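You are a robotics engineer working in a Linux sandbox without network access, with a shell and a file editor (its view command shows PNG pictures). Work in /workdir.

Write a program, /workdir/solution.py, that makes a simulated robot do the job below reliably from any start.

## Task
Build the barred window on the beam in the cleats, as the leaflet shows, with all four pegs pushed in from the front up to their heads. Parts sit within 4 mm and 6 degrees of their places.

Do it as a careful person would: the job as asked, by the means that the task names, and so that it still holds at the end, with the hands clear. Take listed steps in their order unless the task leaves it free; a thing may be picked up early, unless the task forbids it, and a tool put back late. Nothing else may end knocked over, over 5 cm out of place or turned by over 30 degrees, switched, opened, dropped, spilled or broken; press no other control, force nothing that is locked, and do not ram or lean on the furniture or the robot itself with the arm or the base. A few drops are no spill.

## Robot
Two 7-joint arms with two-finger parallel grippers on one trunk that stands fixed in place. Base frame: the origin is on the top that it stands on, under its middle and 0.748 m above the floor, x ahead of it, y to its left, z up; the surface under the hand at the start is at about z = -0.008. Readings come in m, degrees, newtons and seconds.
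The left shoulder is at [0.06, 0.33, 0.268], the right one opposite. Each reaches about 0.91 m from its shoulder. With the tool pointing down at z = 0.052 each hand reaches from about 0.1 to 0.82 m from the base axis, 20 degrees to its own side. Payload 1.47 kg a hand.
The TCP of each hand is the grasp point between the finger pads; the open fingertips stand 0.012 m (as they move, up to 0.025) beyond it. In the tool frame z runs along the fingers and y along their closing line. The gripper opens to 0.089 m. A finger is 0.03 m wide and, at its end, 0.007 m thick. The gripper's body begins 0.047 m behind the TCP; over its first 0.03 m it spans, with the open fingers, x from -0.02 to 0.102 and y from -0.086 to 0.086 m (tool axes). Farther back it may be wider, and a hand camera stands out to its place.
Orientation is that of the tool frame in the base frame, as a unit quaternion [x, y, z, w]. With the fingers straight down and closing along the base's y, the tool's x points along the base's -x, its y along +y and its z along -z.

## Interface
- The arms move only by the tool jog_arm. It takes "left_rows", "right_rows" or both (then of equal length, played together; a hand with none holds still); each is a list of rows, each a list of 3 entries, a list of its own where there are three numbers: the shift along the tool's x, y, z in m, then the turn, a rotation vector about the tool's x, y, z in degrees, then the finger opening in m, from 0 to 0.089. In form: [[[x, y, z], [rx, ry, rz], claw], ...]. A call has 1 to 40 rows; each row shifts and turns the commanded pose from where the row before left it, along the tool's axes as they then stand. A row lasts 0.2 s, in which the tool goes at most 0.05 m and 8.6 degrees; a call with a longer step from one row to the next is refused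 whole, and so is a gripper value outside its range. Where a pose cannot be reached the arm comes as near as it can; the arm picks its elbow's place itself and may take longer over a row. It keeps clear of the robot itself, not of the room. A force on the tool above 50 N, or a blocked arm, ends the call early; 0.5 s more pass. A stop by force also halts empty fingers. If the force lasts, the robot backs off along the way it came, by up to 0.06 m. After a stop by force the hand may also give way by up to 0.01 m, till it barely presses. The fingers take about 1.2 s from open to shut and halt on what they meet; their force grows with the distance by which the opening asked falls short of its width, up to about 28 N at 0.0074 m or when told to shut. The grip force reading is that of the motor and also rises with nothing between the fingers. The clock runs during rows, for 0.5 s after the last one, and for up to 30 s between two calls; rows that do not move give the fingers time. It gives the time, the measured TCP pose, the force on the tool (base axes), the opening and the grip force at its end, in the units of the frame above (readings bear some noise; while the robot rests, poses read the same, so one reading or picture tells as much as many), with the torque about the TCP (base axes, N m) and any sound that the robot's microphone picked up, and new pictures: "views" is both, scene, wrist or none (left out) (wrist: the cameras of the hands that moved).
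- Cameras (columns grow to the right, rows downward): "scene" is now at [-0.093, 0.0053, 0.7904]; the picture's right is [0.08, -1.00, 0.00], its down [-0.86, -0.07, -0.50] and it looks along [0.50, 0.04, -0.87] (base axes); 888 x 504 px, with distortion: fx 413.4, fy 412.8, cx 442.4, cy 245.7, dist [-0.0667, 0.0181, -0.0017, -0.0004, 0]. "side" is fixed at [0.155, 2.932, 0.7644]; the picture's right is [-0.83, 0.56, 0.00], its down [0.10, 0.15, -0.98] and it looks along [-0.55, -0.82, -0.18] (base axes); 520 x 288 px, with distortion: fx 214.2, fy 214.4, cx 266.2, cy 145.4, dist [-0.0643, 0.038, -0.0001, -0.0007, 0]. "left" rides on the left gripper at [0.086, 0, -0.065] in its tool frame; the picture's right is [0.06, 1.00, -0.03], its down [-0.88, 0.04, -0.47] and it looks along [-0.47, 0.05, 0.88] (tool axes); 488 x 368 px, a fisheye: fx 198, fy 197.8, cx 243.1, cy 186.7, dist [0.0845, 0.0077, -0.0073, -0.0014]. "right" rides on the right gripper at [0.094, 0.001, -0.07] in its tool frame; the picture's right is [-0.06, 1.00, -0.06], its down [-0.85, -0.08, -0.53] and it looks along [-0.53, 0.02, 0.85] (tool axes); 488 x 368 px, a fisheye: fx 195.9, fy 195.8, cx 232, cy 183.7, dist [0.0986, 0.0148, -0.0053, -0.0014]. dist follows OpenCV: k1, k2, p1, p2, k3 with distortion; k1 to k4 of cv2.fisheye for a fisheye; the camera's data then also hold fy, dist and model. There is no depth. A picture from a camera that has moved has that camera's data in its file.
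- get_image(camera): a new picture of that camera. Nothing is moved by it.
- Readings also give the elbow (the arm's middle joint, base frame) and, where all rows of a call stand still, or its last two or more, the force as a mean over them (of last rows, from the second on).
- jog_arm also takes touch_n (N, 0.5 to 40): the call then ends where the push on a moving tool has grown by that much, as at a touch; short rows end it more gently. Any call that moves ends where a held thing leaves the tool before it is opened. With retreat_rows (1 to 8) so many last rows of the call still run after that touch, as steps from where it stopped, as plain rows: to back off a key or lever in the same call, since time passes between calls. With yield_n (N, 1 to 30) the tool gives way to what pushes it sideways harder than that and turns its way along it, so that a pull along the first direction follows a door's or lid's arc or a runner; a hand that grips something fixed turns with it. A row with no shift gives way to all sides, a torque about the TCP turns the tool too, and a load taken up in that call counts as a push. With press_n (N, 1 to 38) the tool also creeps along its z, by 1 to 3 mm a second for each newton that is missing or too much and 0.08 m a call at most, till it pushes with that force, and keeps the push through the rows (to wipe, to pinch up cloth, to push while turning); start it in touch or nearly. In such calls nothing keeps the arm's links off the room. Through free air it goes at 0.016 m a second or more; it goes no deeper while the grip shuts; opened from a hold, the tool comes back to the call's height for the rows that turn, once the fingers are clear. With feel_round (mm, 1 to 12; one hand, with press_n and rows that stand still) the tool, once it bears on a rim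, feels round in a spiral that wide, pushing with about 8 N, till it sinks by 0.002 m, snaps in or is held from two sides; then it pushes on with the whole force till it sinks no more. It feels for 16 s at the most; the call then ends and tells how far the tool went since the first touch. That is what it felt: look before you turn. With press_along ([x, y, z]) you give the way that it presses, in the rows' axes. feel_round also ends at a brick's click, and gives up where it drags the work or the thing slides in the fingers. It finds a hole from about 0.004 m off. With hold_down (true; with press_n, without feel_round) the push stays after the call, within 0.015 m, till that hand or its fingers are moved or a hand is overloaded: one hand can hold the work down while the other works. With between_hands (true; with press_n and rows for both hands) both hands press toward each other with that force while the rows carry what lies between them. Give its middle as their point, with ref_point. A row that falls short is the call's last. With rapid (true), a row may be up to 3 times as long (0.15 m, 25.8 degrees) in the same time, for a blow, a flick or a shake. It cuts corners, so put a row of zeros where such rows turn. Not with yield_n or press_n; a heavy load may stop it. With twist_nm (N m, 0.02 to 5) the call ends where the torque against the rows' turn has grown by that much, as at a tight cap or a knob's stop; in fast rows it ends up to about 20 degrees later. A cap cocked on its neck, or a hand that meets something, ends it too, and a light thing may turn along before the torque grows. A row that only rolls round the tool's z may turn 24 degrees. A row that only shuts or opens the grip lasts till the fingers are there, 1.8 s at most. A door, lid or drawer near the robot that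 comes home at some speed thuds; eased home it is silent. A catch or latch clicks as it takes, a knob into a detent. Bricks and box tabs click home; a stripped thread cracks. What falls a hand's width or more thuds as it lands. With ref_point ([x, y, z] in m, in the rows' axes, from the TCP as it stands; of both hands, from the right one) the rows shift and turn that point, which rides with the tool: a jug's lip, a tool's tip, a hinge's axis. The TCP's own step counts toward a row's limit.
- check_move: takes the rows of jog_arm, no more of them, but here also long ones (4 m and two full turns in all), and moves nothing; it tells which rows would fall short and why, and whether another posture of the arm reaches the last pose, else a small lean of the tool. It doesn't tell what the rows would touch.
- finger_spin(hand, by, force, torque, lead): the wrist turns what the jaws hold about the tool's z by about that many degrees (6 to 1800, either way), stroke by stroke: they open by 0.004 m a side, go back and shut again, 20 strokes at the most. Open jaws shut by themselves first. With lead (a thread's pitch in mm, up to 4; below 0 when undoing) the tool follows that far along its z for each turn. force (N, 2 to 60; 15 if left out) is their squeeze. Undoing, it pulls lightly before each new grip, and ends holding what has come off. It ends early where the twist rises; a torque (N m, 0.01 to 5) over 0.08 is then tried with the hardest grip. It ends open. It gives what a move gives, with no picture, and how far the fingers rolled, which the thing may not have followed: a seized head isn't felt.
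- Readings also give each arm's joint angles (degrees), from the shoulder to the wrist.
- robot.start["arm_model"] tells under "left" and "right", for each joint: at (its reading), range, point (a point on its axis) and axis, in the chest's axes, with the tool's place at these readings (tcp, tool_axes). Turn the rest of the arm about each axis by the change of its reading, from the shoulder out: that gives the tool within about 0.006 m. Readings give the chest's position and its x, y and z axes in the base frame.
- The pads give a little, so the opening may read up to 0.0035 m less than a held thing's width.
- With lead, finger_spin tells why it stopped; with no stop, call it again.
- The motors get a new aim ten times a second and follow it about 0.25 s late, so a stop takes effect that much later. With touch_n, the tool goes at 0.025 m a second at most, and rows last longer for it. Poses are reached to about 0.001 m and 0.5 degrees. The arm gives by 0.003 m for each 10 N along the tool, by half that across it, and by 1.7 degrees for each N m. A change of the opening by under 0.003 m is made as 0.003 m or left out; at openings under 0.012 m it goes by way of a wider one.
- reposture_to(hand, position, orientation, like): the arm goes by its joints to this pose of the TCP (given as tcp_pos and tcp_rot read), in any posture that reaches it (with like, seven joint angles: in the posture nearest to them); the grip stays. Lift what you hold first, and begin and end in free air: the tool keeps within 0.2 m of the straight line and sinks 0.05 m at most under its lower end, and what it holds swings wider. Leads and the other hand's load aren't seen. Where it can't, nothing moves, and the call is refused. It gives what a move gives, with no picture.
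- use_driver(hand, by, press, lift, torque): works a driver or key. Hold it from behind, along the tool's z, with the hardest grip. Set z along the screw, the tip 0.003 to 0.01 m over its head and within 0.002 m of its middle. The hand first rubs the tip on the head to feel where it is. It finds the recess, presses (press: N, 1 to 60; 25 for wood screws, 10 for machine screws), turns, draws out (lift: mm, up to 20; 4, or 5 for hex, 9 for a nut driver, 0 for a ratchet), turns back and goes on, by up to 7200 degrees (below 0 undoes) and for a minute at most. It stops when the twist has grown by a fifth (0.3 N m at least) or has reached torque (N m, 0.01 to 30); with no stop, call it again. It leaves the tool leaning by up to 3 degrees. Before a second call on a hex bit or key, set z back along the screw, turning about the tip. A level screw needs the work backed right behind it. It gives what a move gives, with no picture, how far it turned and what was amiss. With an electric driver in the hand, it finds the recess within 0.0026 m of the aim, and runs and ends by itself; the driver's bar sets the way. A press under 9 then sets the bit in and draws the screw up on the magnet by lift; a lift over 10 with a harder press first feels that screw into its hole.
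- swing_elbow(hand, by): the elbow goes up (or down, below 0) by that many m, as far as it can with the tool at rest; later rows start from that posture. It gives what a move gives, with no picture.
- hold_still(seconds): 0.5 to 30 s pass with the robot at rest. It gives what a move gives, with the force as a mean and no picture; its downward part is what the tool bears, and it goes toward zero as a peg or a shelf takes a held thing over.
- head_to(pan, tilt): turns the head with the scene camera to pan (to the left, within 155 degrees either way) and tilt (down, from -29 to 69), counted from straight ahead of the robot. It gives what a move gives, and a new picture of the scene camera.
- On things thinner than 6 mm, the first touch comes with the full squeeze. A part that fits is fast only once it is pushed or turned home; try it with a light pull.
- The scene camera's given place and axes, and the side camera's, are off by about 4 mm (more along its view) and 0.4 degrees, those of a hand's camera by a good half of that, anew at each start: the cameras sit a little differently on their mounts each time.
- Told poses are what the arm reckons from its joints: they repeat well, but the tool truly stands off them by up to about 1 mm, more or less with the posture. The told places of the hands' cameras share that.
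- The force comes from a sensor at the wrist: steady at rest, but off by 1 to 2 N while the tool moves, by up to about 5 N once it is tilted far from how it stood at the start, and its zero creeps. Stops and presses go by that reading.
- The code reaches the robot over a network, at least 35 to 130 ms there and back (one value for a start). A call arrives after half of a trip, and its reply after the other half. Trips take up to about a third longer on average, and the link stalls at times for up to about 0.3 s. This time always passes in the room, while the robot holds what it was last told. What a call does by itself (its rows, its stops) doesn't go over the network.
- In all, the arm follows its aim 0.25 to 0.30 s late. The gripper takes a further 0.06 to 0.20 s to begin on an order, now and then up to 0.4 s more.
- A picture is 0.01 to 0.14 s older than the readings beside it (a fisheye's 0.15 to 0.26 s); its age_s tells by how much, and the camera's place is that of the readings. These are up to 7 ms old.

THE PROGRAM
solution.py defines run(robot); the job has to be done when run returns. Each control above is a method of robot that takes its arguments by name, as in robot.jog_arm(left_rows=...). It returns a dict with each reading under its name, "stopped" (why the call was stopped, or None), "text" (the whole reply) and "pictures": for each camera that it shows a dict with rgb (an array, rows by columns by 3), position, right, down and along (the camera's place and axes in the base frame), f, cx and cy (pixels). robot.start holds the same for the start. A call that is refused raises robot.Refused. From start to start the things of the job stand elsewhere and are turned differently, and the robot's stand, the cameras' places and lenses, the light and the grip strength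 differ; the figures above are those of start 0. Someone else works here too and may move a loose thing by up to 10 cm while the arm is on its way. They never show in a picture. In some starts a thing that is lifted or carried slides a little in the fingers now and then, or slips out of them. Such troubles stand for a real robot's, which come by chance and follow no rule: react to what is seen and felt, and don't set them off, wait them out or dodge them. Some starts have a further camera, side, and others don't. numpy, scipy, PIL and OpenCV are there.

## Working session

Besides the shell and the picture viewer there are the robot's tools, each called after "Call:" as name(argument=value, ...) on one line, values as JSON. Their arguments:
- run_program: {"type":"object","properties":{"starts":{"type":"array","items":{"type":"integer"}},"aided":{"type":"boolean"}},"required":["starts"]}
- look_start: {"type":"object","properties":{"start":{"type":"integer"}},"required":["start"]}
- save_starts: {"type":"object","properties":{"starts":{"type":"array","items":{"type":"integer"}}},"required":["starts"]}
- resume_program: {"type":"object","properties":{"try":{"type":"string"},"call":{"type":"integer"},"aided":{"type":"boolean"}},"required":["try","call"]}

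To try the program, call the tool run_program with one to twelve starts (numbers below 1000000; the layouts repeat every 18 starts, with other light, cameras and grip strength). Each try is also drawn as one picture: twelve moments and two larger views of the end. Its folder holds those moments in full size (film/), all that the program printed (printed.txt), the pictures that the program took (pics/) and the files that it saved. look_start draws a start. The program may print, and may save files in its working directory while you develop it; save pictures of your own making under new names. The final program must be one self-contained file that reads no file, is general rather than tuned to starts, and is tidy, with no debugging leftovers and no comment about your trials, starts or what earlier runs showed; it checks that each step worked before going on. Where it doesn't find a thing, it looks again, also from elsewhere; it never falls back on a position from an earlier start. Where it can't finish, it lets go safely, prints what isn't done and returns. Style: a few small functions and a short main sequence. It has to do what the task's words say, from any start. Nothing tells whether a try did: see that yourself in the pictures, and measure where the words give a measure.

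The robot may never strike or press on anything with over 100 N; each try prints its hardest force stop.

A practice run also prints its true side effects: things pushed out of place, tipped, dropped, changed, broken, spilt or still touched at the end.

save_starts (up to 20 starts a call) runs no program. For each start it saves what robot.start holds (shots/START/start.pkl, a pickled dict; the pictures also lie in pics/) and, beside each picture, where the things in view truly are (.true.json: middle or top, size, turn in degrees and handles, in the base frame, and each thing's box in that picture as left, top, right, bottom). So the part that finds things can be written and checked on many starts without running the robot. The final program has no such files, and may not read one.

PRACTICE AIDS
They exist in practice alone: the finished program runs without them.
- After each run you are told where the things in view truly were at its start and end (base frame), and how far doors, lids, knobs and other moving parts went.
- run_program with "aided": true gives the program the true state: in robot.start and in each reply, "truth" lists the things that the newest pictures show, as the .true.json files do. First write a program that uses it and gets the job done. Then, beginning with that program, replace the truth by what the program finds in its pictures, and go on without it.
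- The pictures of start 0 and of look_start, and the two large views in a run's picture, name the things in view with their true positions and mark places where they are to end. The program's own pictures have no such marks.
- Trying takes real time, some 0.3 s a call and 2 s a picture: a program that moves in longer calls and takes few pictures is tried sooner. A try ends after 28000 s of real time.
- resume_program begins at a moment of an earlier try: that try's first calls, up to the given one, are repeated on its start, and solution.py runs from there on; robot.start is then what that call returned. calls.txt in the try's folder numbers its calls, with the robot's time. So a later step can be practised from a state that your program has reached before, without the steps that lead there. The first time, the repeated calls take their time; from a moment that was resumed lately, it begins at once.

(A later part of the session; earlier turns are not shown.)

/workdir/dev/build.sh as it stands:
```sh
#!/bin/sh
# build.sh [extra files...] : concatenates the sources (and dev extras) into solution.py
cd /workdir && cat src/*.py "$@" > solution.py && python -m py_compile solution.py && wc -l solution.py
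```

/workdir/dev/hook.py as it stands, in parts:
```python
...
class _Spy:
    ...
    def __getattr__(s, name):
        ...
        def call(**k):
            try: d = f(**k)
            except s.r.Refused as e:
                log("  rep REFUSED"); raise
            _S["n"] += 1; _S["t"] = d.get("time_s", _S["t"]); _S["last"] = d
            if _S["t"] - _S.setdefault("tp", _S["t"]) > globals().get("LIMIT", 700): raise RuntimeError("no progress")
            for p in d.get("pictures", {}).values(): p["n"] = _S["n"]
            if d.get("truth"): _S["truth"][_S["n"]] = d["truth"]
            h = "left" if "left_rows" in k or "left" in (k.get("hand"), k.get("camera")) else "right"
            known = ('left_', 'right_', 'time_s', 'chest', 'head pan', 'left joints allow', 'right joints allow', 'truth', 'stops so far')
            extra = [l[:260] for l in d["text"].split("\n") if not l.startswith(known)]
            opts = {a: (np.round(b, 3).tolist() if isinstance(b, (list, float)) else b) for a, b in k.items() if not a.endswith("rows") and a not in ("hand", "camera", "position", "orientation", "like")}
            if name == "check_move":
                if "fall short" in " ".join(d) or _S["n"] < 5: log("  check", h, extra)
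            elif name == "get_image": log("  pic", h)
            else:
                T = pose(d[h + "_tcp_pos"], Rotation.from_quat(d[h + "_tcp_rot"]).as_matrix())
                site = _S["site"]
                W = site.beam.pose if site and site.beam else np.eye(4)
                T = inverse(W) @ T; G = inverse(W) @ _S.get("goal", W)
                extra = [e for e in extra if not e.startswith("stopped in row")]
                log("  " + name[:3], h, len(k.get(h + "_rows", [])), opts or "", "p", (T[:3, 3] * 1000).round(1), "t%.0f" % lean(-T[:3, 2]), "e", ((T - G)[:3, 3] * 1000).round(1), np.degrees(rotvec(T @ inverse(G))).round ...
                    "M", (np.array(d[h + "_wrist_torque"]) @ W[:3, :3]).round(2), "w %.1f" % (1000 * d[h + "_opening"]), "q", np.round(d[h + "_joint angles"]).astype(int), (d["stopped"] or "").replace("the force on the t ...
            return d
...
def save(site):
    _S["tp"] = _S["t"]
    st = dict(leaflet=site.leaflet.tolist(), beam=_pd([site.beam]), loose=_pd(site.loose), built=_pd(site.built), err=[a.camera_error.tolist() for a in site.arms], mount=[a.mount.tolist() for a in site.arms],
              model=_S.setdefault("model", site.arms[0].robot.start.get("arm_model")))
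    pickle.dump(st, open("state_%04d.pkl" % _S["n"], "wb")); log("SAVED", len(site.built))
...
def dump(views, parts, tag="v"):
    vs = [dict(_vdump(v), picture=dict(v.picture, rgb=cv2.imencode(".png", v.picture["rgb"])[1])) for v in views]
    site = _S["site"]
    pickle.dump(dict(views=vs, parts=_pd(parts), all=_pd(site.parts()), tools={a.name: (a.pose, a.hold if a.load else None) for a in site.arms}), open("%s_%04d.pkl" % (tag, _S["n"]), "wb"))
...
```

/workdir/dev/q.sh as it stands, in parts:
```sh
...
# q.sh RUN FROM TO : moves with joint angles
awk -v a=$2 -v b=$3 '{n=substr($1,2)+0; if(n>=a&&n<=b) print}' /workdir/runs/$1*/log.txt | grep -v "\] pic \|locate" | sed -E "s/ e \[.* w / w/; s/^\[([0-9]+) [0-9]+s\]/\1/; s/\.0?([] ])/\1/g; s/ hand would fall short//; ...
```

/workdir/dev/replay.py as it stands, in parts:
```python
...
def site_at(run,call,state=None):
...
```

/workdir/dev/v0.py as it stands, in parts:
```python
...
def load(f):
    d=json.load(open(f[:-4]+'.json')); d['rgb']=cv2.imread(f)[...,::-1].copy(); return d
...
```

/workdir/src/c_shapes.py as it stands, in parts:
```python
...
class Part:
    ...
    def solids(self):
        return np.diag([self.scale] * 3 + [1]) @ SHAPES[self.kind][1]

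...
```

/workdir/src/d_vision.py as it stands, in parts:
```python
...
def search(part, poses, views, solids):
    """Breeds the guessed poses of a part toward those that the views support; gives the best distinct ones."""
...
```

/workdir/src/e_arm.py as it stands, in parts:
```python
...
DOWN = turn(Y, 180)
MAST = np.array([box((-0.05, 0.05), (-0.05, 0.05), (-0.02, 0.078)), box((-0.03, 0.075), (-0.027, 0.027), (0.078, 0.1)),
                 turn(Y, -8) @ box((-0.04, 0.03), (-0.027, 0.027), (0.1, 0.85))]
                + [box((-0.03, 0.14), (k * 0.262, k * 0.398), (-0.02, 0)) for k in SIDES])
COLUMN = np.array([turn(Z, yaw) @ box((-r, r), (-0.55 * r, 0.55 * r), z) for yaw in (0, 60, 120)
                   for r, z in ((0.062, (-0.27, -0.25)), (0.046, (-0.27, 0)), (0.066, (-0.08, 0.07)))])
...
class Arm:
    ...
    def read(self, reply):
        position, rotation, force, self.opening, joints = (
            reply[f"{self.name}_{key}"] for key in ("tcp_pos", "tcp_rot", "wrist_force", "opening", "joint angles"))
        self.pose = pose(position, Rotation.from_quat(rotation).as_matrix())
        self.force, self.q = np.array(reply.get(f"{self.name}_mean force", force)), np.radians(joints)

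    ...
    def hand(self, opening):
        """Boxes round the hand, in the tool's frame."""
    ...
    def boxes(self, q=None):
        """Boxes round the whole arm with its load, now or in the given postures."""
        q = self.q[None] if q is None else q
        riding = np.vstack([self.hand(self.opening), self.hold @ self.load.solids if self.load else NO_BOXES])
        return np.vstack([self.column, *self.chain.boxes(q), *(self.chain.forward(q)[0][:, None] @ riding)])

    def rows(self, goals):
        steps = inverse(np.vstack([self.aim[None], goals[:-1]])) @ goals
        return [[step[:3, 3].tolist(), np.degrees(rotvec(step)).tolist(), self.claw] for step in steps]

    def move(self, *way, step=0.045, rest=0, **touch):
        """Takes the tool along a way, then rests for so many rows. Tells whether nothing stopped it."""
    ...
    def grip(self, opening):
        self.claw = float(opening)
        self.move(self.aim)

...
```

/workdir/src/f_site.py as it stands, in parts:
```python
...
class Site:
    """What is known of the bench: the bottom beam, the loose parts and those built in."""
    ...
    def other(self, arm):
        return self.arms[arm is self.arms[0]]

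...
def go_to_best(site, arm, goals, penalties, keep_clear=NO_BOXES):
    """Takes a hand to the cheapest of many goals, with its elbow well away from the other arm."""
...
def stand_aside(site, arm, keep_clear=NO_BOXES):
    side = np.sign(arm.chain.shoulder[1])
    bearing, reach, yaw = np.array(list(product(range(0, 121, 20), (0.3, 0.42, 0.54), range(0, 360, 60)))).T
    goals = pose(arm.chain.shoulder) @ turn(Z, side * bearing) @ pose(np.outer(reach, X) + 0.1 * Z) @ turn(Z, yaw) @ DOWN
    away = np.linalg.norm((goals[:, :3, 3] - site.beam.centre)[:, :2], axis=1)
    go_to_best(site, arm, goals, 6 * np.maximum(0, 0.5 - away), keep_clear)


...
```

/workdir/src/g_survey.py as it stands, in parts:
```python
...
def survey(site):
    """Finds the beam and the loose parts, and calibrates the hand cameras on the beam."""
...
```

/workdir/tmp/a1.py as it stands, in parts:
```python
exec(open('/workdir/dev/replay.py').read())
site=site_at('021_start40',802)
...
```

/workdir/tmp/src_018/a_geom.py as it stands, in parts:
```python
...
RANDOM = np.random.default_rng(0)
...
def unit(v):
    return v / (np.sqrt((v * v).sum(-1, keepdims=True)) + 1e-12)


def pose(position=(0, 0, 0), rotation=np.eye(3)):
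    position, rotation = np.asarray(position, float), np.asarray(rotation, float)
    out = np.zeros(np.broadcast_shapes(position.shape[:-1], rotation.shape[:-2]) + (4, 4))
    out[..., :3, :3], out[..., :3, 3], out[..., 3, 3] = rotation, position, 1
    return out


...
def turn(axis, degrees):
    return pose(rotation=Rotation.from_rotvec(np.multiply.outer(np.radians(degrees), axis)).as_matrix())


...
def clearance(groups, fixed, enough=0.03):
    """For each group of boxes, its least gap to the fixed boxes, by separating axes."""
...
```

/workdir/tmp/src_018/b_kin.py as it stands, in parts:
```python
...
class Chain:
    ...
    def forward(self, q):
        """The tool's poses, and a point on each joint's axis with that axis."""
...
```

View /workdir/runs/021_start40/film.png

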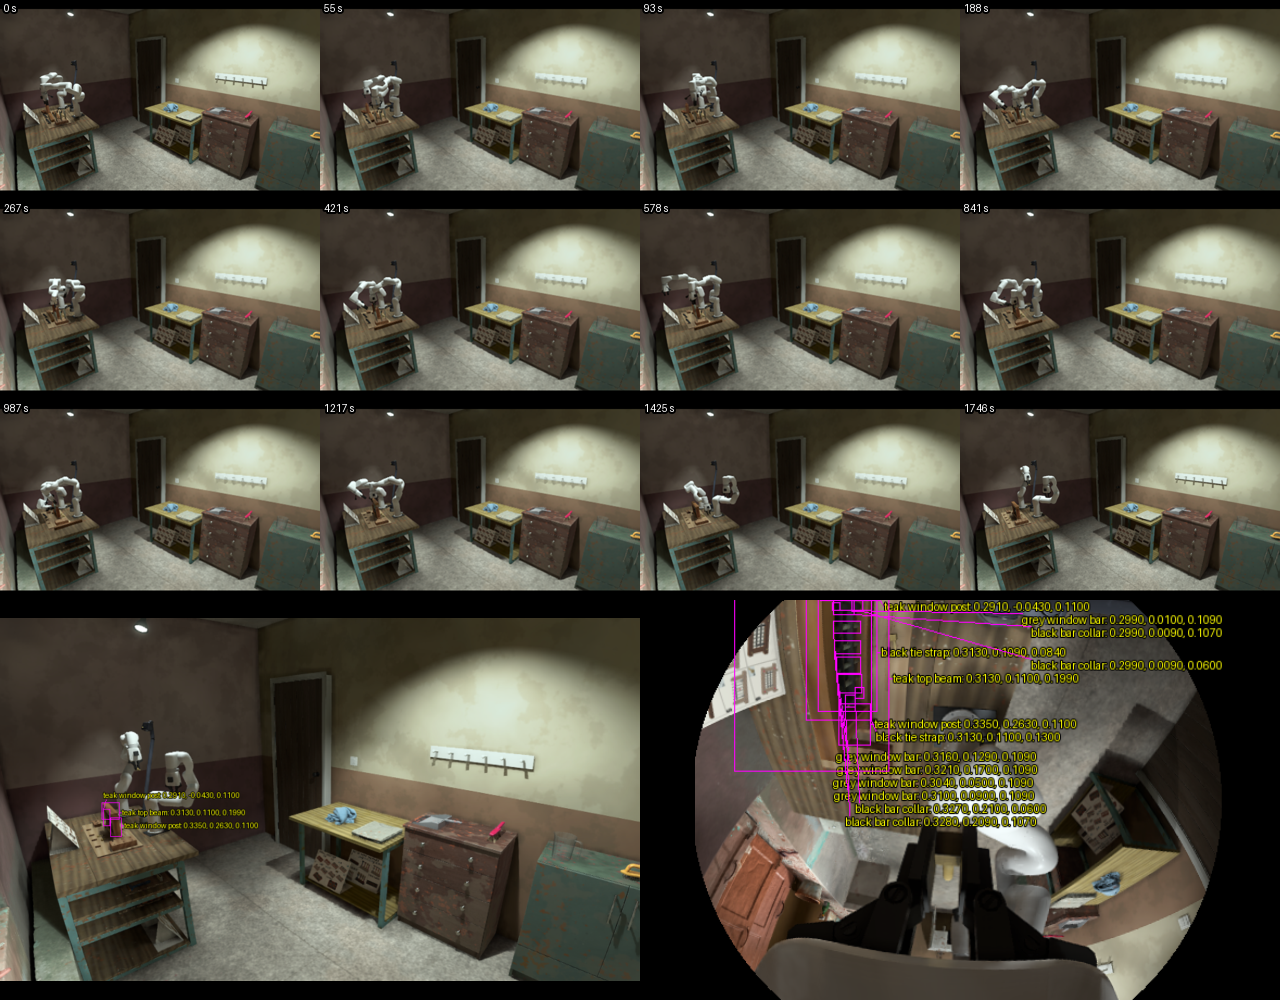

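```bash
cd /workdir && sed -i 's/log("  rep REFUSED"); raise/log("  rep REFUSED", str(e)[:160]); raise/' dev/hook.py && cat > tmp/probe.py <<'E'

LIMIT = 1e9
def run(robot):
    site = Site(robot)
    survey(site); save(site)
    data = []
    for block in range(16):
        arm = site.arms[block % 2]; other = site.other(arm)
        side = np.sign(other.chain.shoulder[1])
        with suppress(Trouble): stand_aside(site, arm)
        bearing = RANDOM.uniform(-10, 130)
        goals = pose(other.chain.shoulder) @ turn(Z, side * bearing) @ pose(RANDOM.uniform(0.3, 0.5) * X + 0.12 * Z) @ turn(Z, np.arange(0, 360, 60)) @ DOWN
        with suppress(Trouble): go_to_best(site, other, goals, np.zeros(len(goals)))
        arm.grip(0.02)
        for trial in range(17):
            what = ["other", "own", "other", "own", "mast", "other", "own", "far", "hand"][trial % 9]
            target = {"other": other.chain.shoulder, "own": arm.chain.shoulder, "mast": np.zeros(3), "far": arm.chain.shoulder, "hand": other.pose[:3, 3]}[what]
            n = 300
            tilt = RANDOM.uniform(0, 55)
            R = turn(Z, RANDOM.uniform(0, 360, n)) @ turn(Y, 180 - tilt) @ turn(Z, RANDOM.uniform(0, 360, n))
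            d = turn(Z, RANDOM.uniform(-100, 100, n))[:, :3, 0]
            r = {"far": 0.5, "hand": 0.36}.get(what, 0.28)
            mid = target * (1, 1, 0) + r * d
            z = RANDOM.uniform(0.04, 0.12, n) if what != "far" and RANDOM.random() < 0.6 else RANDOM.uniform(0.1, 0.4, n)
            p = mid + (0.17 * R[:, :3, 2]) * (1, 1, 0) + z[:, None] * Z
            goals = pose(p) @ R
            by = (0.24 if what == "far" else -0.24) * d
            room = np.vstack([site.solids(), site.frame @ site.leaflet])
            ok = np.min([clearance((pose(s * by) @ goals)[:, None] @ arm.hand(0.02), room) for s in np.linspace(0, 1, 8)], 0) > 0.012
            if not ok.any(): continue
            goals, by = goals[ok], by[ok]
            try: go_to_best(site, arm, goals, RANDOM.uniform(0, 6, len(goals)))
            except Trouble: continue
            by = by[np.abs(goals - arm.aim).max((1, 2)).argmin()]
            home = arm.aim
            way = pose(np.arange(1, 41)[:, None] / 40 * by) @ home
            reply = robot.check_move(**{f"{arm.name}_rows": arm.rows(way)})
            text = reply.get(f"{arm.name} hand would fall short")
            if not text: continue
            import re
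            k = int(re.search(r"\d+", str(text))[0]) - 1
            if k < 1: continue
            arm.move(way[k - 1], step=0.03, rest=1)
            q1 = arm.q
            again = robot.check_move(**{f"{arm.name}_rows": arm.rows(pose(np.arange(1, 41)[:, None] / 240 * by) @ arm.aim)}).get(f"{arm.name} hand would fall short")
            data.append(dict(arm=arm.name, what=what, q=q1, other=other.q, by=by, text=str(text), again=str(again), opening=arm.opening, other_opening=other.opening))
            pickle.dump(data, open("probe.pkl", "wb"))
            arm.move(home)
E
dev/build.sh tmp/probe.py dev/hook.py; python - <<'E'
import json,glob
for s in range(18):
    for f in glob.glob('/workdir/shots/%d/pics/*.true.json'%s)+glob.glob('/workdir/shots/%d/*.true.json'%s):
        d=json.load(open(f)); d=d if isinstance(d,list) else d.get('things',d)
        b=[t for t in d if 'bottom' in t.get('name','')]
        if b: print(s,b[0].get('middle'),b[0].get('turn')); break
E
```

```text
1709 solution.py
```

Call:
run_program(starts=[0,1], aided=true)

```text
start 0: the program ran to its end; ended at 2677 s after 1895 calls; force stops 2, the hardest at 72 N; side effects: window board was pushed out of place; picture: runs/022_start0/film.png
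truly, at the start (base frame, m): teak window post middle [0.41, -0.361, 0.014], turned 97.0 degrees; teak window post middle [0.457, -0.246, 0.098], turned -16.0 degrees; grey window bar middle [0.192, 0.405, 0.094], turned 6.0 degrees; grey window bar middle [0.251, 0.413, 0.094], turned -21.0 degrees; grey window bar middle [0.311, 0.421, 0.094], turned -139.0 degrees; grey window bar middle [0.2, 0.341, 0.094], turned 45.0 degrees; grey window bar middle [0.26, 0.349, 0.094], turned 179.0 degrees; grey window bar middle [0.32, 0.357, 0.094], turned 177.0 degrees; black bar collar middle [0.186, -0.09, 0.013], turned 59.0 degrees; black bar collar middle [0.226, -0.157, 0.021], turned -131.0 degrees; black tie strap middle [0.432, 0.22, 0.017], turned 113.0 degrees; black bar collar middle [0.245, -0.309, 0.021], turned -7.0 degrees; black bar collar middle [0.29, -0.33, 0.021], turned -52.0 degrees; black tie strap middle [0.467, -0.064, 0.017], turned -74.0 degrees; teak top beam middle [0.381, 0.06, 0.019], turned 99.0 degrees; bamboo peg middle [0.214, 0.146, 0.008], turned -140.0 degrees
truly, at the end (base frame, m): teak window post middle [0.416, -0.401, 0.009], turned -75.0 degrees; teak window post middle [0.566, -0.154, 0.021], turned 3.0 degrees; grey window bar middle [0.297, 0.564, 0.094], turned 15.0 degrees; grey window bar middle [0.358, 0.564, 0.094], turned -40.0 degrees; grey window bar middle [0.417, 0.564, 0.094], turned -134.0 degrees; grey window bar middle [0.298, 0.498, 0.094], turned 46.0 degrees; grey window bar middle [0.358, 0.499, 0.094], turned 165.0 degrees; grey window bar middle [0.418, 0.5, 0.094], turned 166.0 degrees; black bar collar middle [0.186, -0.09, 0.013], turned 59.0 degrees; black bar collar middle [0.263, 0.002,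 0.021], turned -138.0 degrees; black tie strap middle [0.507, 0.359, 0.017], turned 107.0 degrees; black bar collar middle [0.263, -0.151, 0.021], turned -14.0 degrees; black bar collar middle [0.305, -0.178, 0.021], turned -60.0 degrees; black tie strap middle [0.511, 0.072, 0.017], turned -82.0 degrees; teak top beam middle [0.441, 0.202, 0.019], turned 92.0 degrees; bamboo peg middle [0.285, 0.307, 0.008], turned -148.0 degrees
built 0 calls 1895 robot 2677s real 1863s cpu 224s

start 1: the program ran to its end; ended at 4253 s after 691 calls; force stops 0; side effects: pressed on wall right with the arm or base; picture: runs/022_start1/film.png
truly, at the start (base frame, m): teak window post middle [0.471, -0.131, 0.022], turned -158.0 degrees; teak window post middle [0.347, -0.284, 0.013], turned -72.0 degrees; grey window bar middle [0.209, 0.535, 0.1], turned 138.0 degrees; grey window bar middle [0.271, 0.536, 0.1], turned 149.0 degrees; grey window bar middle [0.334, 0.537, 0.1], turned -171.0 degrees; grey window bar middle [0.21, 0.468, 0.1], turned 156.0 degrees; grey window bar middle [0.272, 0.469, 0.1], turned -47.0 degrees; grey window bar middle [0.335, 0.47, 0.1], turned 96.0 degrees; black bar collar middle [0.198, -0.049, 0.025], turned 160.0 degrees; black bar collar middle [0.082, -0.033, 0.017], turned 142.0 degrees; black tie strap middle [0.435, 0.317, 0.021], turned 87.0 degrees; black bar collar middle [0.179, -0.242, 0.025], turned 72.0 degrees; black bar collar middle [0.265, -0.187, 0.025], turned 132.0 degrees; black tie strap middle [0.441, 0.024, 0.021], turned -90.0 degrees; teak top beam middle [0.375, 0.17, 0.023], turned 86.0 degrees; bamboo peg middle [0.201, 0.255, 0.012], turned -102.0 degrees
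truly, at the end (base frame, m): teak window post middle [0.471, -0.131, 0.022], turned -158.0 degrees; teak window post middle [0.347, -0.284, 0.013], turned -72.0 degrees; grey window bar middle [0.209, 0.535, 0.1], turned 138.0 degrees; grey window bar middle [0.271, 0.536, 0.1], turned 149.0 degrees; grey window bar middle [0.334, 0.537, 0.1], turned -171.0 degrees; grey window bar middle [0.21, 0.468, 0.1], turned 156.0 degrees; grey window bar middle [0.272, 0.469, 0.1], turned -47.0 degrees; grey window bar middle [0.335, 0.47, 0.1], turned 96.0 degrees; black bar collar middle [0.198, -0.049, 0.025], turned 160.0 degrees; black bar collar middle [0.082, -0.033, 0.017], turned 142.0 degrees; black tie strap middle [0.435, 0.317, 0.021], turned 87.0 degrees; black bar collar middle [0.179, -0.242, 0.025], turned 72.0 degrees; black bar collar middle [0.265, -0.187, 0.025], turned 132.0 degrees; black tie strap middle [0.441, 0.024, 0.021], turned -90.0 degrees; teak top beam middle [0.375, 0.17, 0.023], turned 86.0 degrees; bamboo peg middle [0.201, 0.255, 0.012], turned -102.0 degrees
built 0 calls 691 robot 4252s real 2929s cpu 418s
```

```bash
cd /workdir && cat > tmp/a2.py <<'E'
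exec(open('/workdir/dev/replay.py').read())
import collections
rows=[]
for r in ('022_start0','022_start1'):
    site=site_at(r,400); D=pickle.load(open(glob.glob('runs/%s*/probe.pkl'%r)[0],'rb')); print(r,len(D))
    for d in D:
        arm=site.arms[d['arm']=='right']; o=site.other(arm); arm.q,o.q=d['q'],d['other']; arm.opening=d['opening']; o.opening=d['other_opening']
        m=re.search(r'row (\d+).*?\(row \d+: ([^;]*)',d['again'])
        why=m[2].replace('the arm would ','') if m else None; k=int(m[1]) if m else 99
        T,p,ax=arm.chain.forward(arm.q[None]); own=np.vstack([arm.chain.boxes(arm.q[None])[0],T[0]@arm.hand(arm.opening)[[1,0,3]]])
        G=np.array([clearance(own[:,None],f,0.15) for f in (arm.column,MAST,o.column,o.boxes()[len(COLUMN):])])
        G[0,0]=0.15
        i,j=np.unravel_index(G.argmin(),G.shape)
        rows.append((why,['own','mast','ocol','oarm'][i],['up','fore','wrist','link7','body','cam'][j],round(G.min()*1000),k,np.degrees(arm.q).round().astype(int)))
by=collections.defaultdict(list)
for w,a,b,g,k,q in rows:
    if k<=10:
        if 'meet' in w: by[w,a,b].append(g)
        else: by[w[:22]].append(int(q[3]))
for k in sorted(by,key=str): print(k,sorted(by[k]))
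print(collections.Counter(min(r[4],11) for r in rows))
E
OMP_NUM_THREADS=1 python tmp/a2.py; grep -h "REFUSED" runs/022_start*/log.txt | sed -E 's/^\[[^]]*\]//; s/[0-9.]+/N/g' | sort | uniq -c; grep -n "force on the tool\|blocked" runs/022_start0/log.txt | cut -c1-300
```

```text
022_start0 200
022_start1 34
joint 2, 4 at its end  [181, 181, 181, 181, 181, 181, 181, 181, 181, 181, 181, 181, 181]
joint 4, 7 at its end  [181, 181]
the arm is stretched [20, 21, 21, 22, 23, 23, 23, 24, 24, 24, 24, 25, 26, 27, 27, 28, 28, 29, 30, 32, 32, 32, 34, 36, 36]
Counter({11: 194, 6: 7, 3: 7, 8: 6, 4: 5, 5: 4, 7: 3, 1: 3, 2: 2, 10: 2, 9: 1})
222:[301 445s] jog left 7 p [-216. -92.4 90.7] t30 e [6. 1.7 2.3] [-0.5 -1.5 -0.1] F [-1.1 -1.5 -1.2] M [0.16 -0.14 -0.1] w 19.5 q [126 -102 -57 182 -65 129 13] stopped in row 7 (left hand): the arm was blocked (forearm on something outside); the commanded pose is now the measured one ['the left for
223:[303 446s] jog left 4 p [-168.3 -79.5 89.8] t30 e [-91. -25. 1.4] [-0.5 -0.5 0.1] F [-1. -1.4 -0.6] M [0.12 -0.15 -0.09] w 19.5 q [138 -91 -66 172 -71 124 18] stopped in row 3 (left hand): the arm was blocked; the commanded pose is now the measured one ['the left forearm leant on something, up t
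240:[328 492s] jog left 6 p [-169.2 -192.6 93.3] t5 e [6.2 3. 1.2] [0.1 -1.1 0.5] F [0. -0.4 -0.3] M [0.04 -0.01 0.] w 19.5 q [127 -107 -56 182 -56 110 30] stopped in row 6 (left hand): the arm was blocked (forearm on something outside); the commanded pose is now the measured one ['the left forearm 
280:[384 602s] jog right 5 p [-108.7 -82. 303.7] t29 e [23.6 4.1 -0.7] [-0.2 -0.3 -0.2] F [0.3 -0. 0.3] M [-0.02 0.01 -0.] w 20.0 q [37 0 48 109 -32 69 58] stopped in row 5 (left hand): the arm was blocked (arm near the other arm); the commanded pose is now the measured one
534:[762 1119s] jog left 30 p [-536. -47.6 139.] t6 e [-3. 1.1 73.3] [0.7 -0.9 0.1] F [-2.2 -0.2 0.7] M [-0.01 -0.14 -0.] w 20.0 q [-28 -35 -32 159 -30 57 3] stopped in row 28 (left hand): the force on the tool passed its limit at 72 N (the readings are from after the stop); the commanded pose is no
605:[874 1264s] jog right 6 p [-101.6 -97.7 268.5] t24 e [21.1 6.3 -1.] [0.2 -0.2 0.] F [0.1 -0.3 0.4] M [0. -0. -0.02] w 20.0 q [77 11 9 98 -23 83 90] stopped in row 6 (left hand): the arm was blocked (arm near the other arm); the commanded pose is now the measured one
696:[1012 1451s] jog left 13 p [-603. -70.7 178.4] t37 e [22.6 123.4 66.7] [6.8 -14.8 -29.2] F [0.7 0.9 1.3] M [-0.06 -0.17 0.06] w 20.0 q [-66 -31 10 161 -43 48 -92] stopped in row 7 (left hand): the force on the tool passed its limit at 50 N (the readings are from after the stop); the commanded po
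```

```bash
cd /workdir && cat >> tmp/a2.py <<'E'
D=pickle.load(open('runs/022_start0/probe.pkl','rb'))
def short(t): 
    t=re.sub(r'(row \d+)(, \d+)+',r'\1..',t); return t.replace('the arm would ','')[:150]
for d,r in list(zip(D,rows))[:36:2]: print(d['what'],r[1:5],r[5],'|',short(d['text'])[:95],'|',short(d['again'])[:70])
print(D[0]['text'])
E
OMP_NUM_THREADS=1 python tmp/a2.py | tail -19
```

```text
own ('mast', 'up', -4, 99) [ -92  -70   24  142   -9  127 -159] | row 27.. (row 27: meet the robot's body; short by 0.006 m and 0.0 degrees; another posture of t | None
own ('own', 'fore', -44, 99) [ -36 -106  -66  181  -52  103  112] | row 24.. (row 24: meet the robot's body; short by 0.006 m and 0.0 degrees; no clear posture rea | None
own ('own', 'fore', -26, 99) [-90 -26  -4 176  16  65  84] | row 18.. (row 18: meet the robot's body; short by 0.006 m and 0.0 degrees; no clear posture rea | None
other ('ocol', 'link7', -3, 99) [ 77  22   8 108  -5  85  88] | row 17.. (row 17: meet the other arm; short by 0.004 m and 0.0 degrees; no clear posture reache | None
own ('own', 'fore', -40, 99) [ 85 -59  -1 181 -14  78 -97] | row 22.. (row 22: meet the robot's body; short by 0.003 m and 0.0 degrees; no clear posture rea | None
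other ('oarm', 'link7', -16, 99) [ 71  20  14  75  11 126 -23] | row 20.. (row 20: meet the other arm; short by 0.003 m and 0.0 degrees; no clear posture reache | None
far ('mast', 'up', 136, 3) [ 46  67   6  24  14 123   3] | row 27.. (row 27: the arm is stretched; short by 0.007 m and 0.0 degrees; no clear posture reac | row 3.. (row 3: the arm is stretched; short by 0.003 m and 0.0 degrees
own ('own', 'link7', 22, 99) [ 38 -18 -17 165   9  79 -65] | row 13.. (row 13: meet the robot's body; short by 0.006 m and 0.0 degrees; no clear posture rea | None
own ('own', 'fore', -50, 99) [114 -81 -57 181 -85 103 -27] | row 18.. (row 18: joint 4 at its end (1 is at the shoulder); short by 0.004 m and 0.0 degrees;  | None
own ('own', 'body', -21, 99) [-19 -78   4 157 -11 108 132] | row 29.. (row 29: meet the robot's body; short by 0.006 m and 0.0 degrees; no clear posture rea | None
own ('mast', 'up', -51, 99) [-56 -92  -9 166  10  99  40] | row 32.. (row 32: meet the robot's body; short by 0.006 m and 0.0 degrees; no clear posture rea | None
other ('oarm', 'fore', -20, 99) [ 83  26   4 109 -23  82 -22] | row 18.. (row 18: meet the other arm; short by 0.004 m and 0.0 degrees; no clear posture reache | None
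far ('own', 'up', 150, 2) [-58  58   0  20  30  86   6] | row 33.. (row 33: the arm is stretched; short by 0.006 m and 0.0 degrees; no clear posture reac | row 2.. (row 2: the arm is stretched; short by 0.003 m and 0.0 degrees
own ('own', 'fore', -52, 99) [ 127 -107  -56  182  -56  110   30] | row 25.. (row 25: joint 2, 4 at its end (1 is at the shoulder); short by 0.005 m and 0.0 degree | None
own ('own', 'fore', -6, 99) [-75  30 152 172 126  -2  34] | row 16.. (row 16: meet the robot's body; short by 0.005 m and 0.0 degrees; no clear posture rea | None
other ('oarm', 'link7', 25, 99) [ 70  10  12 126 -26  39  92] | row 15.. (row 15: meet the other arm; short by 0.004 m and 0.0 degrees; no clear posture reache | None
other ('oarm', 'link7', -4, 99) [ 37   0  48 109 -32  69  58] | row 20.. (row 20: meet the other arm; short by 0.006 m and 0.0 degrees; no clear posture reache | None
other ('mast', 'fore', -1, 99) [106  28 -22 126  22  -6  -5] | row 19.. (row 19: meet the other arm; short by 0.004 m and 0.0 degrees; no clear posture reache | None
row 27, 28, 29, 30, 31, 32, 33, 34, 35, 36, 37, 38, 39, 40 (row 27: the arm would meet the robot's body; short by 0.006 m and 0.0 degrees; another posture of the arm reaches the last pose)
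```

```bash
cd /workdir && sed -i 's/^    if k<=10:/    if 1:/; s/,d\[.again.\])$/,d["text"])/' tmp/a2.py && OMP_NUM_THREADS=1 python tmp/a2.py | grep "^(" | cut -c1-250
```

```text
("meet the robot's body", 'mast', 'body') [-34, -27, 2, 2]
("meet the robot's body", 'mast', 'cam') [-29, -12]
("meet the robot's body", 'mast', 'fore') [-18, -17, -14, -14, -13, -11, -5, -1, 11, 21]
("meet the robot's body", 'mast', 'link7') [-29, -18, -13, 13]
("meet the robot's body", 'mast', 'up') [-51, -47, -4, 52]
("meet the robot's body", 'mast', 'wrist') [-25, 4]
("meet the robot's body", 'oarm', 'link7') [-15]
("meet the robot's body", 'ocol', 'body') [23, 51]
("meet the robot's body", 'ocol', 'cam') [-4, 7, 33]
("meet the robot's body", 'ocol', 'link7') [-11, 36]
("meet the robot's body", 'ocol', 'wrist') [9]
("meet the robot's body", 'own', 'body') [-21, -7, 0, 0, 2, 8, 13, 13, 15, 15, 17, 22, 37, 37, 39, 40, 42]
("meet the robot's body", 'own', 'cam') [-32, -20, -19, -16, -13, -11, -6, 0]
("meet the robot's body", 'own', 'fore') [-52, -51, -50, -48, -48, -48, -48, -48, -47, -47, -44, -42, -41, -40, -37, -37, -35, -34, -33, -28, -27, -26, -21, -20, -20, -19, -17, -14, -7, -6, -6, 1, 2, 12, 22, 22, 30, 31, 38]
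("meet the robot's body", 'own', 'link7') [-28, -27, -24, -12, -2, 22]
('meet the other arm', 'mast', 'fore') [-47, -1, 11, 23, 24, 43]
('meet the other arm', 'mast', 'link7') [33]
('meet the other arm', 'oarm', 'body') [-23, -16, 17]
('meet the other arm', 'oarm', 'cam') [-46, -37, -13, -2, 0, 42]
('meet the other arm', 'oarm', 'fore') [-31, -30, -20, -17, 32, 37]
('meet the other arm', 'oarm', 'link7') [-92, -73, -64, -39, -37, -25, -21, -18, -16, -14, -14, -14, -13, -13, -8, -7, -6, -6, -6, -5, -5, -5, -5, -5, -4, -2, -1, 0, 2, 3, 4, 6, 9, 17, 25]
('meet the other arm', 'oarm', 'wrist') [-38, -12, 13]
('meet the other arm', 'ocol', 'body') [25]
('meet the other arm', 'ocol', 'cam') [-10, -7, 37, 46, 48]
('meet the other arm', 'ocol', 'link7') [-37, -32, -3, 2, 9, 16]
('meet the other arm', 'ocol', 'wrist') [7]
```

```bash
cd /workdir && cat > tmp/a3.py <<'E'
exec(open('/workdir/dev/replay.py').read())
import collections
P=[]
for r in ('022_start0','022_start1'):
    site=site_at(r,400); D=pickle.load(open(glob.glob('runs/%s*/probe.pkl'%r)[0],'rb'))
    for d in D:
        arm=site.arms[d['arm']=='right']; o=site.other(arm)
        m=re.search(r'row (\d+).*?\(row \d+: ([^;]*); short by ([\d.]+)',d['text'])
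        why='body' if 'body' in m[2] else 'arm' if 'other' in m[2] else 'free'
        P.append(dict(why=why,arm=arm,o=o,q=d['q'],qo=d['other'],by=d['by'],what=d['what'],short=float(m[3]),oo=d['other_opening']))
def pts(a,q):
    T,p,ax=a.chain.forward(q[None]); T=T[0]; p=p[0]
    return dict(B=p[0]*(1,1,0),S=p[0],U=p[2],E=p[3],W=p[4],F=p[6],T=T[:3,3],C=(T@a.mount)[:3,3])
def sd(a,b,c,d):
    s=np.linspace(0,1,60)[:,None]
    return np.linalg.norm((a+s*(b-a))[:,None]-(c+s*(d-c)),axis=2).min()
if __name__=='__main__' and len(sys.argv)>1:
  segs=['BS','SU','UE','EW','WF','FT','CC']
  for why in('arm','body'):
    print(why)
    for p in [p for p in P if p['why']==why and p['what']!='mast'][:int(sys.argv[1])]:
        A,B=pts(p['arm'],p['q']),pts(p['o'],p['qo'])
        ds=[(sd(A[s[0]],A[s[1]],B[t[0]],B[t[1]]),s+'-'+t) for s in segs for t in segs]+[(sd(A[s[0]],A[s[1]],A['B'],A['S']),s+'-own') for s in segs[3:]]
        ds+=[(sd(A[s[0]],A[s[1]],np.zeros(3),np.array([-.1,0,.75])),s+'-mast') for s in segs[1:]]
        ds.sort(); print(p['what'],' '.join('%s %d'%(n,1000*x) for x,n in ds[:3]))
E
OMP_NUM_THREADS=1 python tmp/a3.py 40
```

```text
arm
other FT-mast 137 EW-mast 157 FT-BS 194
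other FT-mast 123 CC-SU 145 FT-SU 167
other CC-BS 81 CC-SU 125 EW-mast 156
other CC-SU 144 FT-SU 145 WF-SU 145
other EW-mast 135 CC-BS 181 FT-mast 187
other EW-mast 163 WF-mast 177 FT-BS 194
other EW-mast 154 WF-mast 174 FT-SU 190
other EW-mast 113 CC-BS 122 FT-BS 127
other EW-mast 183 FT-BS 211 WF-BS 211
other FT-BS 135 CC-BS 169 WF-BS 180
other CC-SU 154 CC-BS 154 FT-BS 210
other CC-SU 95 EW-mast 139 CC-UE 141
other CC-SU 99 EW-mast 147 CC-EW 160
other EW-mast 133 CC-BS 159 FT-BS 167
other CC-mast 106 EW-mast 139 WF-mast 162
other FT-BS 119 CC-BS 141 CC-SU 151
other FT-SU 128 WF-SU 128 FT-BS 129
other EW-SU 145 WF-SU 145 WF-BS 171
other FT-SU 80 WF-SU 80 WF-UE 85
other EW-mast 145 EW-SU 153 WF-SU 153
other FT-SU 130 WF-SU 130 FT-BS 136
other FT-SU 135 WF-SU 135 WF-UE 151
other CC-SU 157 FT-SU 164 FT-BS 165
other FT-mast 143 CC-BS 161 CC-SU 163
other EW-mast 152 WF-mast 179 FT-BS 179
other FT-EW 129 WF-EW 129 FT-UE 145
other EW-mast 140 WF-mast 173 FT-mast 212
other EW-mast 160 FT-SU 166 WF-SU 166
far FT-SU 180 WF-SU 180 EW-mast 197
other CC-mast 151 FT-BS 155 WF-BS 155
other CC-SU 73 FT-SU 117 WF-SU 117
other CC-BS 92 CC-SU 133 EW-mast 167
other CC-mast 114 EW-mast 167 FT-mast 175
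other EW-mast 148 CC-mast 159 WF-mast 168
other EW-mast 170 WF-mast 183 FT-mast 206
other EW-mast 137 CC-BS 149 CC-SU 151
other CC-SU 122 CC-BS 154 EW-mast 171
other CC-BS 145 EW-mast 148 WF-mast 169
other EW-mast 147 CC-FT 156 FT-mast 166
hand WF-CC 82 EW-CC 91 FT-CC 116
body
own FT-own 89 SU-mast 129 UE-mast 129
own CC-own 97 EW-own 109 WF-own 131
own EW-own 110 WF-own 123 FT-own 127
own FT-own 104 CC-own 117 EW-own 136
other FT-BS 105 EW-mast 173 FT-SU 195
own FT-own 109 EW-own 110 CC-own 112
own EW-own 110 WF-own 118 FT-own 121
own FT-own 100 EW-own 184 WF-own 196
other CC-BS 79 FT-BS 100 CC-SU 119
own FT-own 103 CC-own 142 WF-own 188
own SU-mast 113 UE-mast 113 EW-mast 116
own EW-own 110 WF-own 116 FT-own 117
own EW-own 106 WF-own 118 FT-own 127
other FT-BS 115 WF-BS 128 FT-SU 131
other FT-BS 110 CC-BS 124 EW-mast 130
own FT-mast 151 EW-own 152 CC-own 179
other EW-mast 111 FT-BS 117 WF-mast 140
own FT-own 95 CC-own 164 WF-own 209
own EW-own 114 FT-own 119 WF-own 132
own FT-own 111 EW-own 141 WF-own 165
own CC-own 64 FT-own 98 WF-own 173
own FT-own 97 CC-own 138 EW-own 162
own FT-own 108 EW-own 159 WF-own 180
other FT-BS 108 WF-BS 187 FT-SU 204
own FT-own 123 SU-mast 138 UE-mast 138
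own FT-own 121 EW-own 141 WF-own 155
own FT-own 121 CC-own 132 WF-own 140
own FT-own 102 CC-own 192 WF-own 227
own FT-own 102 CC-own 138 EW-own 179
own FT-own 113 EW-own 189 WF-own 212
own FT-own 87 CC-own 188 EW-mast 199
own FT-own 104 CC-own 169 EW-own 199
other FT-BS 117 WF-BS 129 FT-SU 145
own FT-own 92 CC-own 173 WF-own 205
own FT-own 112 CC-own 133 EW-own 187
own FT-own 113 EW-own 127 CC-own 142
other FT-BS 125 EW-mast 132 WF-BS 147
own FT-own 108 CC-own 132 EW-own 132
other FT-BS 103 EW-mast 126 WF-mast 148
own CC-own 80 FT-own 127 WF-own 166
```

```bash
cd /workdir && cat > tmp/a4.py <<'E'
exec(open('/workdir/tmp/a3.py').read())
segs=['BS','SU','UE','EW','WF','FT','CC']
out=[]
for p in [p for p in P if p['why']=='arm']:
    A,B=pts(p['arm'],p['q']),pts(p['o'],p['qo'])
    ds=sorted((sd(A[s[0]],A[s[1]],B[t[0]],B[t[1]]),s+'-'+t) for s in segs for t in segs)
    T,pp,ax=p['o'].chain.forward(p['qo'][None]); R=np.column_stack([np.cross(ax[0,1],Z),ax[0,1],Z])
    f=lambda v:((v-B['S'])@R*1000).round().astype(int)
    out.append((ds[0][0],ds[0][1],p['arm'].name[0],'qo',np.degrees(p['qo'][:2]).round().astype(int),'W',f(A['W']),'F',f(A['F']),'T',f(A['T']),'C',f(A['C']),'by',(unit(p['by'])@R)[:2].round(1)))
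for o in sorted(out,key=lambda o:-o[0])[:26]+sorted(out,key=lambda o:-o[0])[-14:]: print('%d'%(1000*o[0]),' '.join(' '.join(map(str,o[1:])).split()))
E
OMP_NUM_THREADS=1 python tmp/a4.py
```

```text
236 FT-BS r qo [-15 -24] W [ -4 -243 43] F [ 31 -234 -75] T [ 89 -315 -187] C [ 144 -282 -89] by [-0.1 1. ]
229 WF-BS l qo [ 8 -15] W [ 67 219 50] F [121 202 -59] T [ 223 264 -151] C [ 196 160 -143] by [-0.5 -0.9]
211 FT-BS r qo [-29 -7] W [ -21 -238 93] F [ 30 -210 -15] T [ 51 -263 -154] C [ 132 -254 -70] by [-0.1 1. ]
205 FT-BS r qo [-15 -24] W [ 23 -221 63] F [ 39 -202 -58] T [ 23 -268 -191] C [ -50 -276 -100] by [-0.2 1. ]
200 FT-BS r qo [-15 -24] W [ -20 -250 65] F [ 22 -200 -39] T [ 103 -231 -161] C [ -13 -227 -154] by [-0.1 1. ]
195 FT-BS r qo [-42 -25] W [ -93 -228 83] F [ -39 -192 -21] T [ -34 -221 -168] C [ 50 -209 -100] by [0.2 1. ]
194 FT-BS r qo [-29 -7] W [ -77 -264 93] F [ -27 -193 5] T [ 16 -197 -138] C [ 81 -226 -45] by [0.2 1. ]
194 FT-BS r qo [-65 -4] W [-153 -128 89] F [-147 -127 -34] T [-228 -161 -156] C [-153 -231 -100] by [0.7 0.7]
190 FT-BS l qo [ 4 -7] W [ 49 239 88] F [ 57 182 -21] T [ 88 207 -166] C [ 20 261 -103] by [-0.3 -1. ]
190 FT-SU r qo [-29 -7] W [ -97 -241 253] F [ -25 -190 167] T [ 42 -220 36] C [ 94 -186 135] by [0.2 1. ]
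187 EW-SU r qo [-65 -12] W [-150 -129 50] F [-149 -137 -73] T [-228 -193 -187] C [-221 -238 -80] by [0.7 0.7]
186 FT-BS l qo [ -9 -26] W [-14 254 79] F [ 5 186 -22] T [ 28 198 -170] C [ 87 240 -91] by [-0. -1.]
183 CC-FT l qo [ 8 24] W [ 73 237 99] F [ 67 173 -6] T [ 60 190 -155] C [119 246 -85] by [-0.4 -0.9]
183 CC-FT l qo [ 8 24] W [ 84 236 85] F [ 81 167 -17] T [ 87 176 -166] C [134 241 -94] by [-0.4 -0.9]
181 CC-BS l qo [44 -1] W [149 117 57] F [167 92 -62] T [ 260 119 -176] C [ 157 90 -182] by [-0.9 -0.5]
180 FT-SU r qo [-78 -2] W [-166 -143 200] F [ -77 -164 117] T [ -54 -226 -17] C [ 4 -250 82] by [ 1. -0.]
179 FT-BS l qo [ 8 -15] W [ 72 229 141] F [ 71 162 38] T [ 83 174 -111] C [142 223 -36] by [-0.4 -0.9]
174 FT-SU l qo [ -9 -26] W [-37 182 225] F [ 27 155 124] T [108 219 15] C [ 94 254 115] by [-0.1 -1. ]
166 FT-SU r qo [-78 -2] W [-194 -82 243] F [-133 -106 139] T [-152 -163 1] C [-121 -221 97] by [0.8 0.6]
166 CC-SU r qo [-65 -12] W [-220 -108 184] F [-140 -137 95] T [-105 -248 0] C [ -33 -165 39] by [0.8 0.6]
166 FT-SU r qo [-65 -12] W [-178 -156 142] F [-108 -135 42] T [-112 -141 -107] C [ -26 -180 -39] by [0.6 0.8]
161 CC-BS l qo [ 8 -15] W [138 308 111] F [ 73 235 36] T [ 38 214 -108] C [ -1 162 -24] by [-0.3 -0.9]
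159 CC-BS l qo [ 4 -7] W [ 56 222 44] F [ 62 156 -60] T [ 52 168 -209] C [ -28 157 -138] by [-0.4 -0.9]
158 FT-SU l qo [ 8 24] W [ 69 332 257] F [ 57 222 203] T [ 73 154 70] C [ 61 259 89] by [-0.2 -1. ]
157 CC-SU l qo [ 8 -15] W [165 274 229] F [139 187 146] T [ 46 156 33] C [113 88 83] by [-0.6 -0.8]
156 CC-FT l qo [ 8 24] W [ 77 240 88] F [ 82 191 -25] T [ 102 228 -169] C [162 257 -85] by [-0.4 -0.9]
109 CC-BS r qo [-43 -13] W [-139 -214 38] F [ -59 -150 -30] T [ -24 -118 -172] C [ 43 -101 -78] by [0.4 0.9]
101 CC-EW r qo [ 4 -17] W [ 3 -195 306] F [ 27 -92 241] T [102 -44 121] C [122 -21 225] by [-0.2 1. ]
99 CC-SU l qo [ 4 -7] W [ 30 227 329] F [ 44 148 235] T [ 75 143 89] C [ 60 60 156] by [-0.3 -1. ]
99 FT-FT r qo [ 4 -17] W [ 295 -177 218] F [ 378 -126 142] T [ 482 -162 40] C [ 398 -222 74] by [0.5 0.9]
98 FT-BS r qo [-114 -2] W [-219 61 50] F [-146 16 -39] T [ -83 53 -170] C [-192 78 -135] by [ 1. -0.1]
97 FT-SU r qo [-114 -2] W [-151 77 315] F [-108 -5 234] T [-127 -54 94] C [-189 -85 187] by [ 1. -0.]
95 CC-SU l qo [ 4 -7] W [ 17 255 365] F [ 15 177 270] T [ 22 173 120] C [ 6 91 187] by [-0.1 -1. ]
92 CC-BS r qo [-15 -24] W [ 8 -239 82] F [ 34 -169 -16] T [ 24 -168 -165] C [ 50 -77 -97] by [-0.2 1. ]
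88 CC-BS l qo [49 7] W [175 110 45] F [114 62 -50] T [ 110 61 -200] C [ 86 -19 -134] by [-0.9 -0.5]
82 WF-CC l qo [ 8 24] W [336 505 72] F [377 500 -44] T [ 389 582 -169] C [ 304 574 -103] by [-0.9 -0.5]
81 CC-BS r qo [-65 -4] W [-218 -155 62] F [-139 -117 -25] T [-115 -124 -173] C [-59 -56 -96] by [0.8 0.6]
80 FT-SU r qo [-100 -18] W [-222 26 318] F [-156 -21 225] T [-169 -76 87] C [-182 35 119] by [1. 0.1]
79 WF-CC l qo [49 7] W [608 114 52] F [634 105 -68] T [ 702 177 -180] C [703 202 -76] by [-0.9 -0.4]
73 CC-SU r qo [-78 -2] W [-151 -84 343] F [ -56 -107 268] T [ -24 -155 129] C [-60 -48 159] by [0.5 0.9]
```

```bash
cd /workdir && cat > tmp/a5.py <<'E'
exec(open('/workdir/tmp/a3.py').read())
import matplotlib; matplotlib.use('Agg')
E
python -c "import matplotlib" 2>&1; cat > tmp/a5.py <<'E'
exec(open('/workdir/tmp/a3.py').read())
segs=['SU','UE','EW','WF']
out=[]
for p in [p for p in P if p['why']=='arm']:
    A,B=pts(p['arm'],p['q']),pts(p['o'],p['qo'])
    ds=sorted((sd(A[s[0]],A[s[1]],B[t[0]],B[t[1]]),s+'-'+t) for s in segs[:3] for t in segs[:3])
    T,pp,ax=p['o'].chain.forward(p['qo'][None]); R=np.column_stack([np.cross(ax[0,1],Z),ax[0,1],Z])
    w=(A['W']-B['S'])@R
    dF=min(sd(A['F'],A['F'],B[t[0]],B[t[1]]) for t in segs); dT=min(sd(A[s[0]],A[s[1]],B[t[0]],B[t[1]]) for t in segs+['FT','CC','BS'] for s in ('FT','CC'))
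    out.append('%s %d az%d z%d F%d hand%d'%(ds[0][1],1000*ds[0][0],np.degrees(np.arctan2(w[1],w[0])),1000*w[2],1000*dF,1000*dT))
out.sort(key=lambda s:int(s.split()[2][2:]))
for k in range(0,len(out),3): print(' | '.join(out[k:k+3]))
E
OMP_NUM_THREADS=1 python tmp/a5.py
```

```text
Traceback (most recent call last):
  File "<string>", line 1, in <module>
    import matplotlib
ModuleNotFoundError: No module named 'matplotlib'
EW-SU 169 az-177 z94 F130 hand130 | EW-SU 179 az-173 z58 F128 hand128 | EW-SU 153 az-168 z42 F181 hand169
EW-SU 170 az-161 z223 F135 hand135 | EW-SU 204 az-156 z243 F166 hand166 | EW-SU 145 az-154 z48 F203 hand190
EW-SU 206 az-153 z184 F180 hand166 | EW-SU 210 az-152 z88 F156 hand155 | EW-SU 176 az-150 z318 F145 hand144
EW-SU 173 az-150 z342 F117 hand73 | EW-SU 212 az-145 z301 F142 hand142 | EW-SU 263 az-144 z61 F183 hand81
EW-SU 268 az-143 z283 F198 hand129 | EW-SU 195 az-140 z89 F197 hand194 | EW-SU 215 az-139 z199 F180 hand180
EW-SU 187 az-139 z50 F215 hand203 | EW-SU 212 az-138 z142 F166 hand166 | EW-SU 176 az-131 z309 F167 hand145
EW-SU 221 az-124 z47 F160 hand129 | EW-SU 249 az-123 z38 F164 hand109 | EW-SU 220 az-123 z56 F191 hand121
EW-SU 363 az-120 z-20 F248 hand133 | EW-SU 199 az-119 z299 F155 hand155 | EW-SU 233 az-112 z83 F196 hand195
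EW-SU 249 az-111 z253 F190 hand190 | EW-SU 256 az-111 z-22 F173 hand122 | EW-SU 271 az-106 z93 F195 hand194
EW-SU 250 az-100 z178 F199 hand149 | EW-SU 247 az-95 z59 F183 hand135 | EW-SU 238 az-94 z93 F212 hand211
EW-SU 250 az-94 z64 F204 hand200 | EW-SU 317 az-93 z136 F259 hand154 | EW-EW 256 az-93 z286 F208 hand122
EW-SU 243 az-91 z43 F247 hand236 | EW-EW 188 az-89 z305 F108 hand101 | EW-SU 242 az-87 z82 F173 hand92
EW-SU 226 az-84 z62 F213 hand205 | EW-SU 320 az-77 z159 F203 hand119 | EW-SU 208 az-75 z76 F190 hand144
EW-EW 165 az-74 z237 F130 hand130 | EW-EW 230 az-73 z257 F193 hand134 | EW-EW 212 az-30 z217 F161 hand99
EW-EW 246 az10 z51 F223 hand126 | EW-SU 200 az32 z44 F139 hand88 | EW-SU 190 az38 z56 F200 hand181
EW-SU 236 az47 z89 F136 hand124 | EW-SU 271 az52 z30 F210 hand119 | EW-EW 219 az56 z72 F160 hand116
EW-SU 308 az56 z45 F239 hand123 | EW-EW 309 az59 z229 F253 hand157 | EW-SU 182 az63 z55 F134 hand130
EW-SU 347 az65 z110 F247 hand161 | EW-EW 205 az70 z373 F129 hand129 | EW-EW 213 az70 z85 F185 hand183
EW-SU 252 az72 z141 F180 hand179 | EW-SU 232 az72 z50 F243 hand236 | EW-EW 213 az72 z103 F190 hand145
EW-EW 218 az72 z87 F209 hand156 | EW-EW 215 az72 z98 F184 hand183 | EW-SU 230 az75 z43 F177 hand159
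EW-SU 246 az78 z87 F191 hand190 | EW-EW 259 az78 z257 F191 hand158 | EW-EW 230 az82 z329 F163 hand99
EW-EW 265 az86 z364 F180 hand95 | EW-SU 347 az91 z71 F250 hand147 | EW-SU 254 az93 z79 F187 hand186
EW-SU 194 az101 z225 F174 hand174 | EW-SU 160 az152 z315 F97 hand97 | EW-SU 221 az157 z266 F132 hand131
EW-SU 224 az164 z49 F151 hand98 | EW-SU 175 az167 z53 F147 hand135 | EW-SU 139 az173 z317 F80 hand80
EW-SU 216 az173 z136 F140 hand131
```

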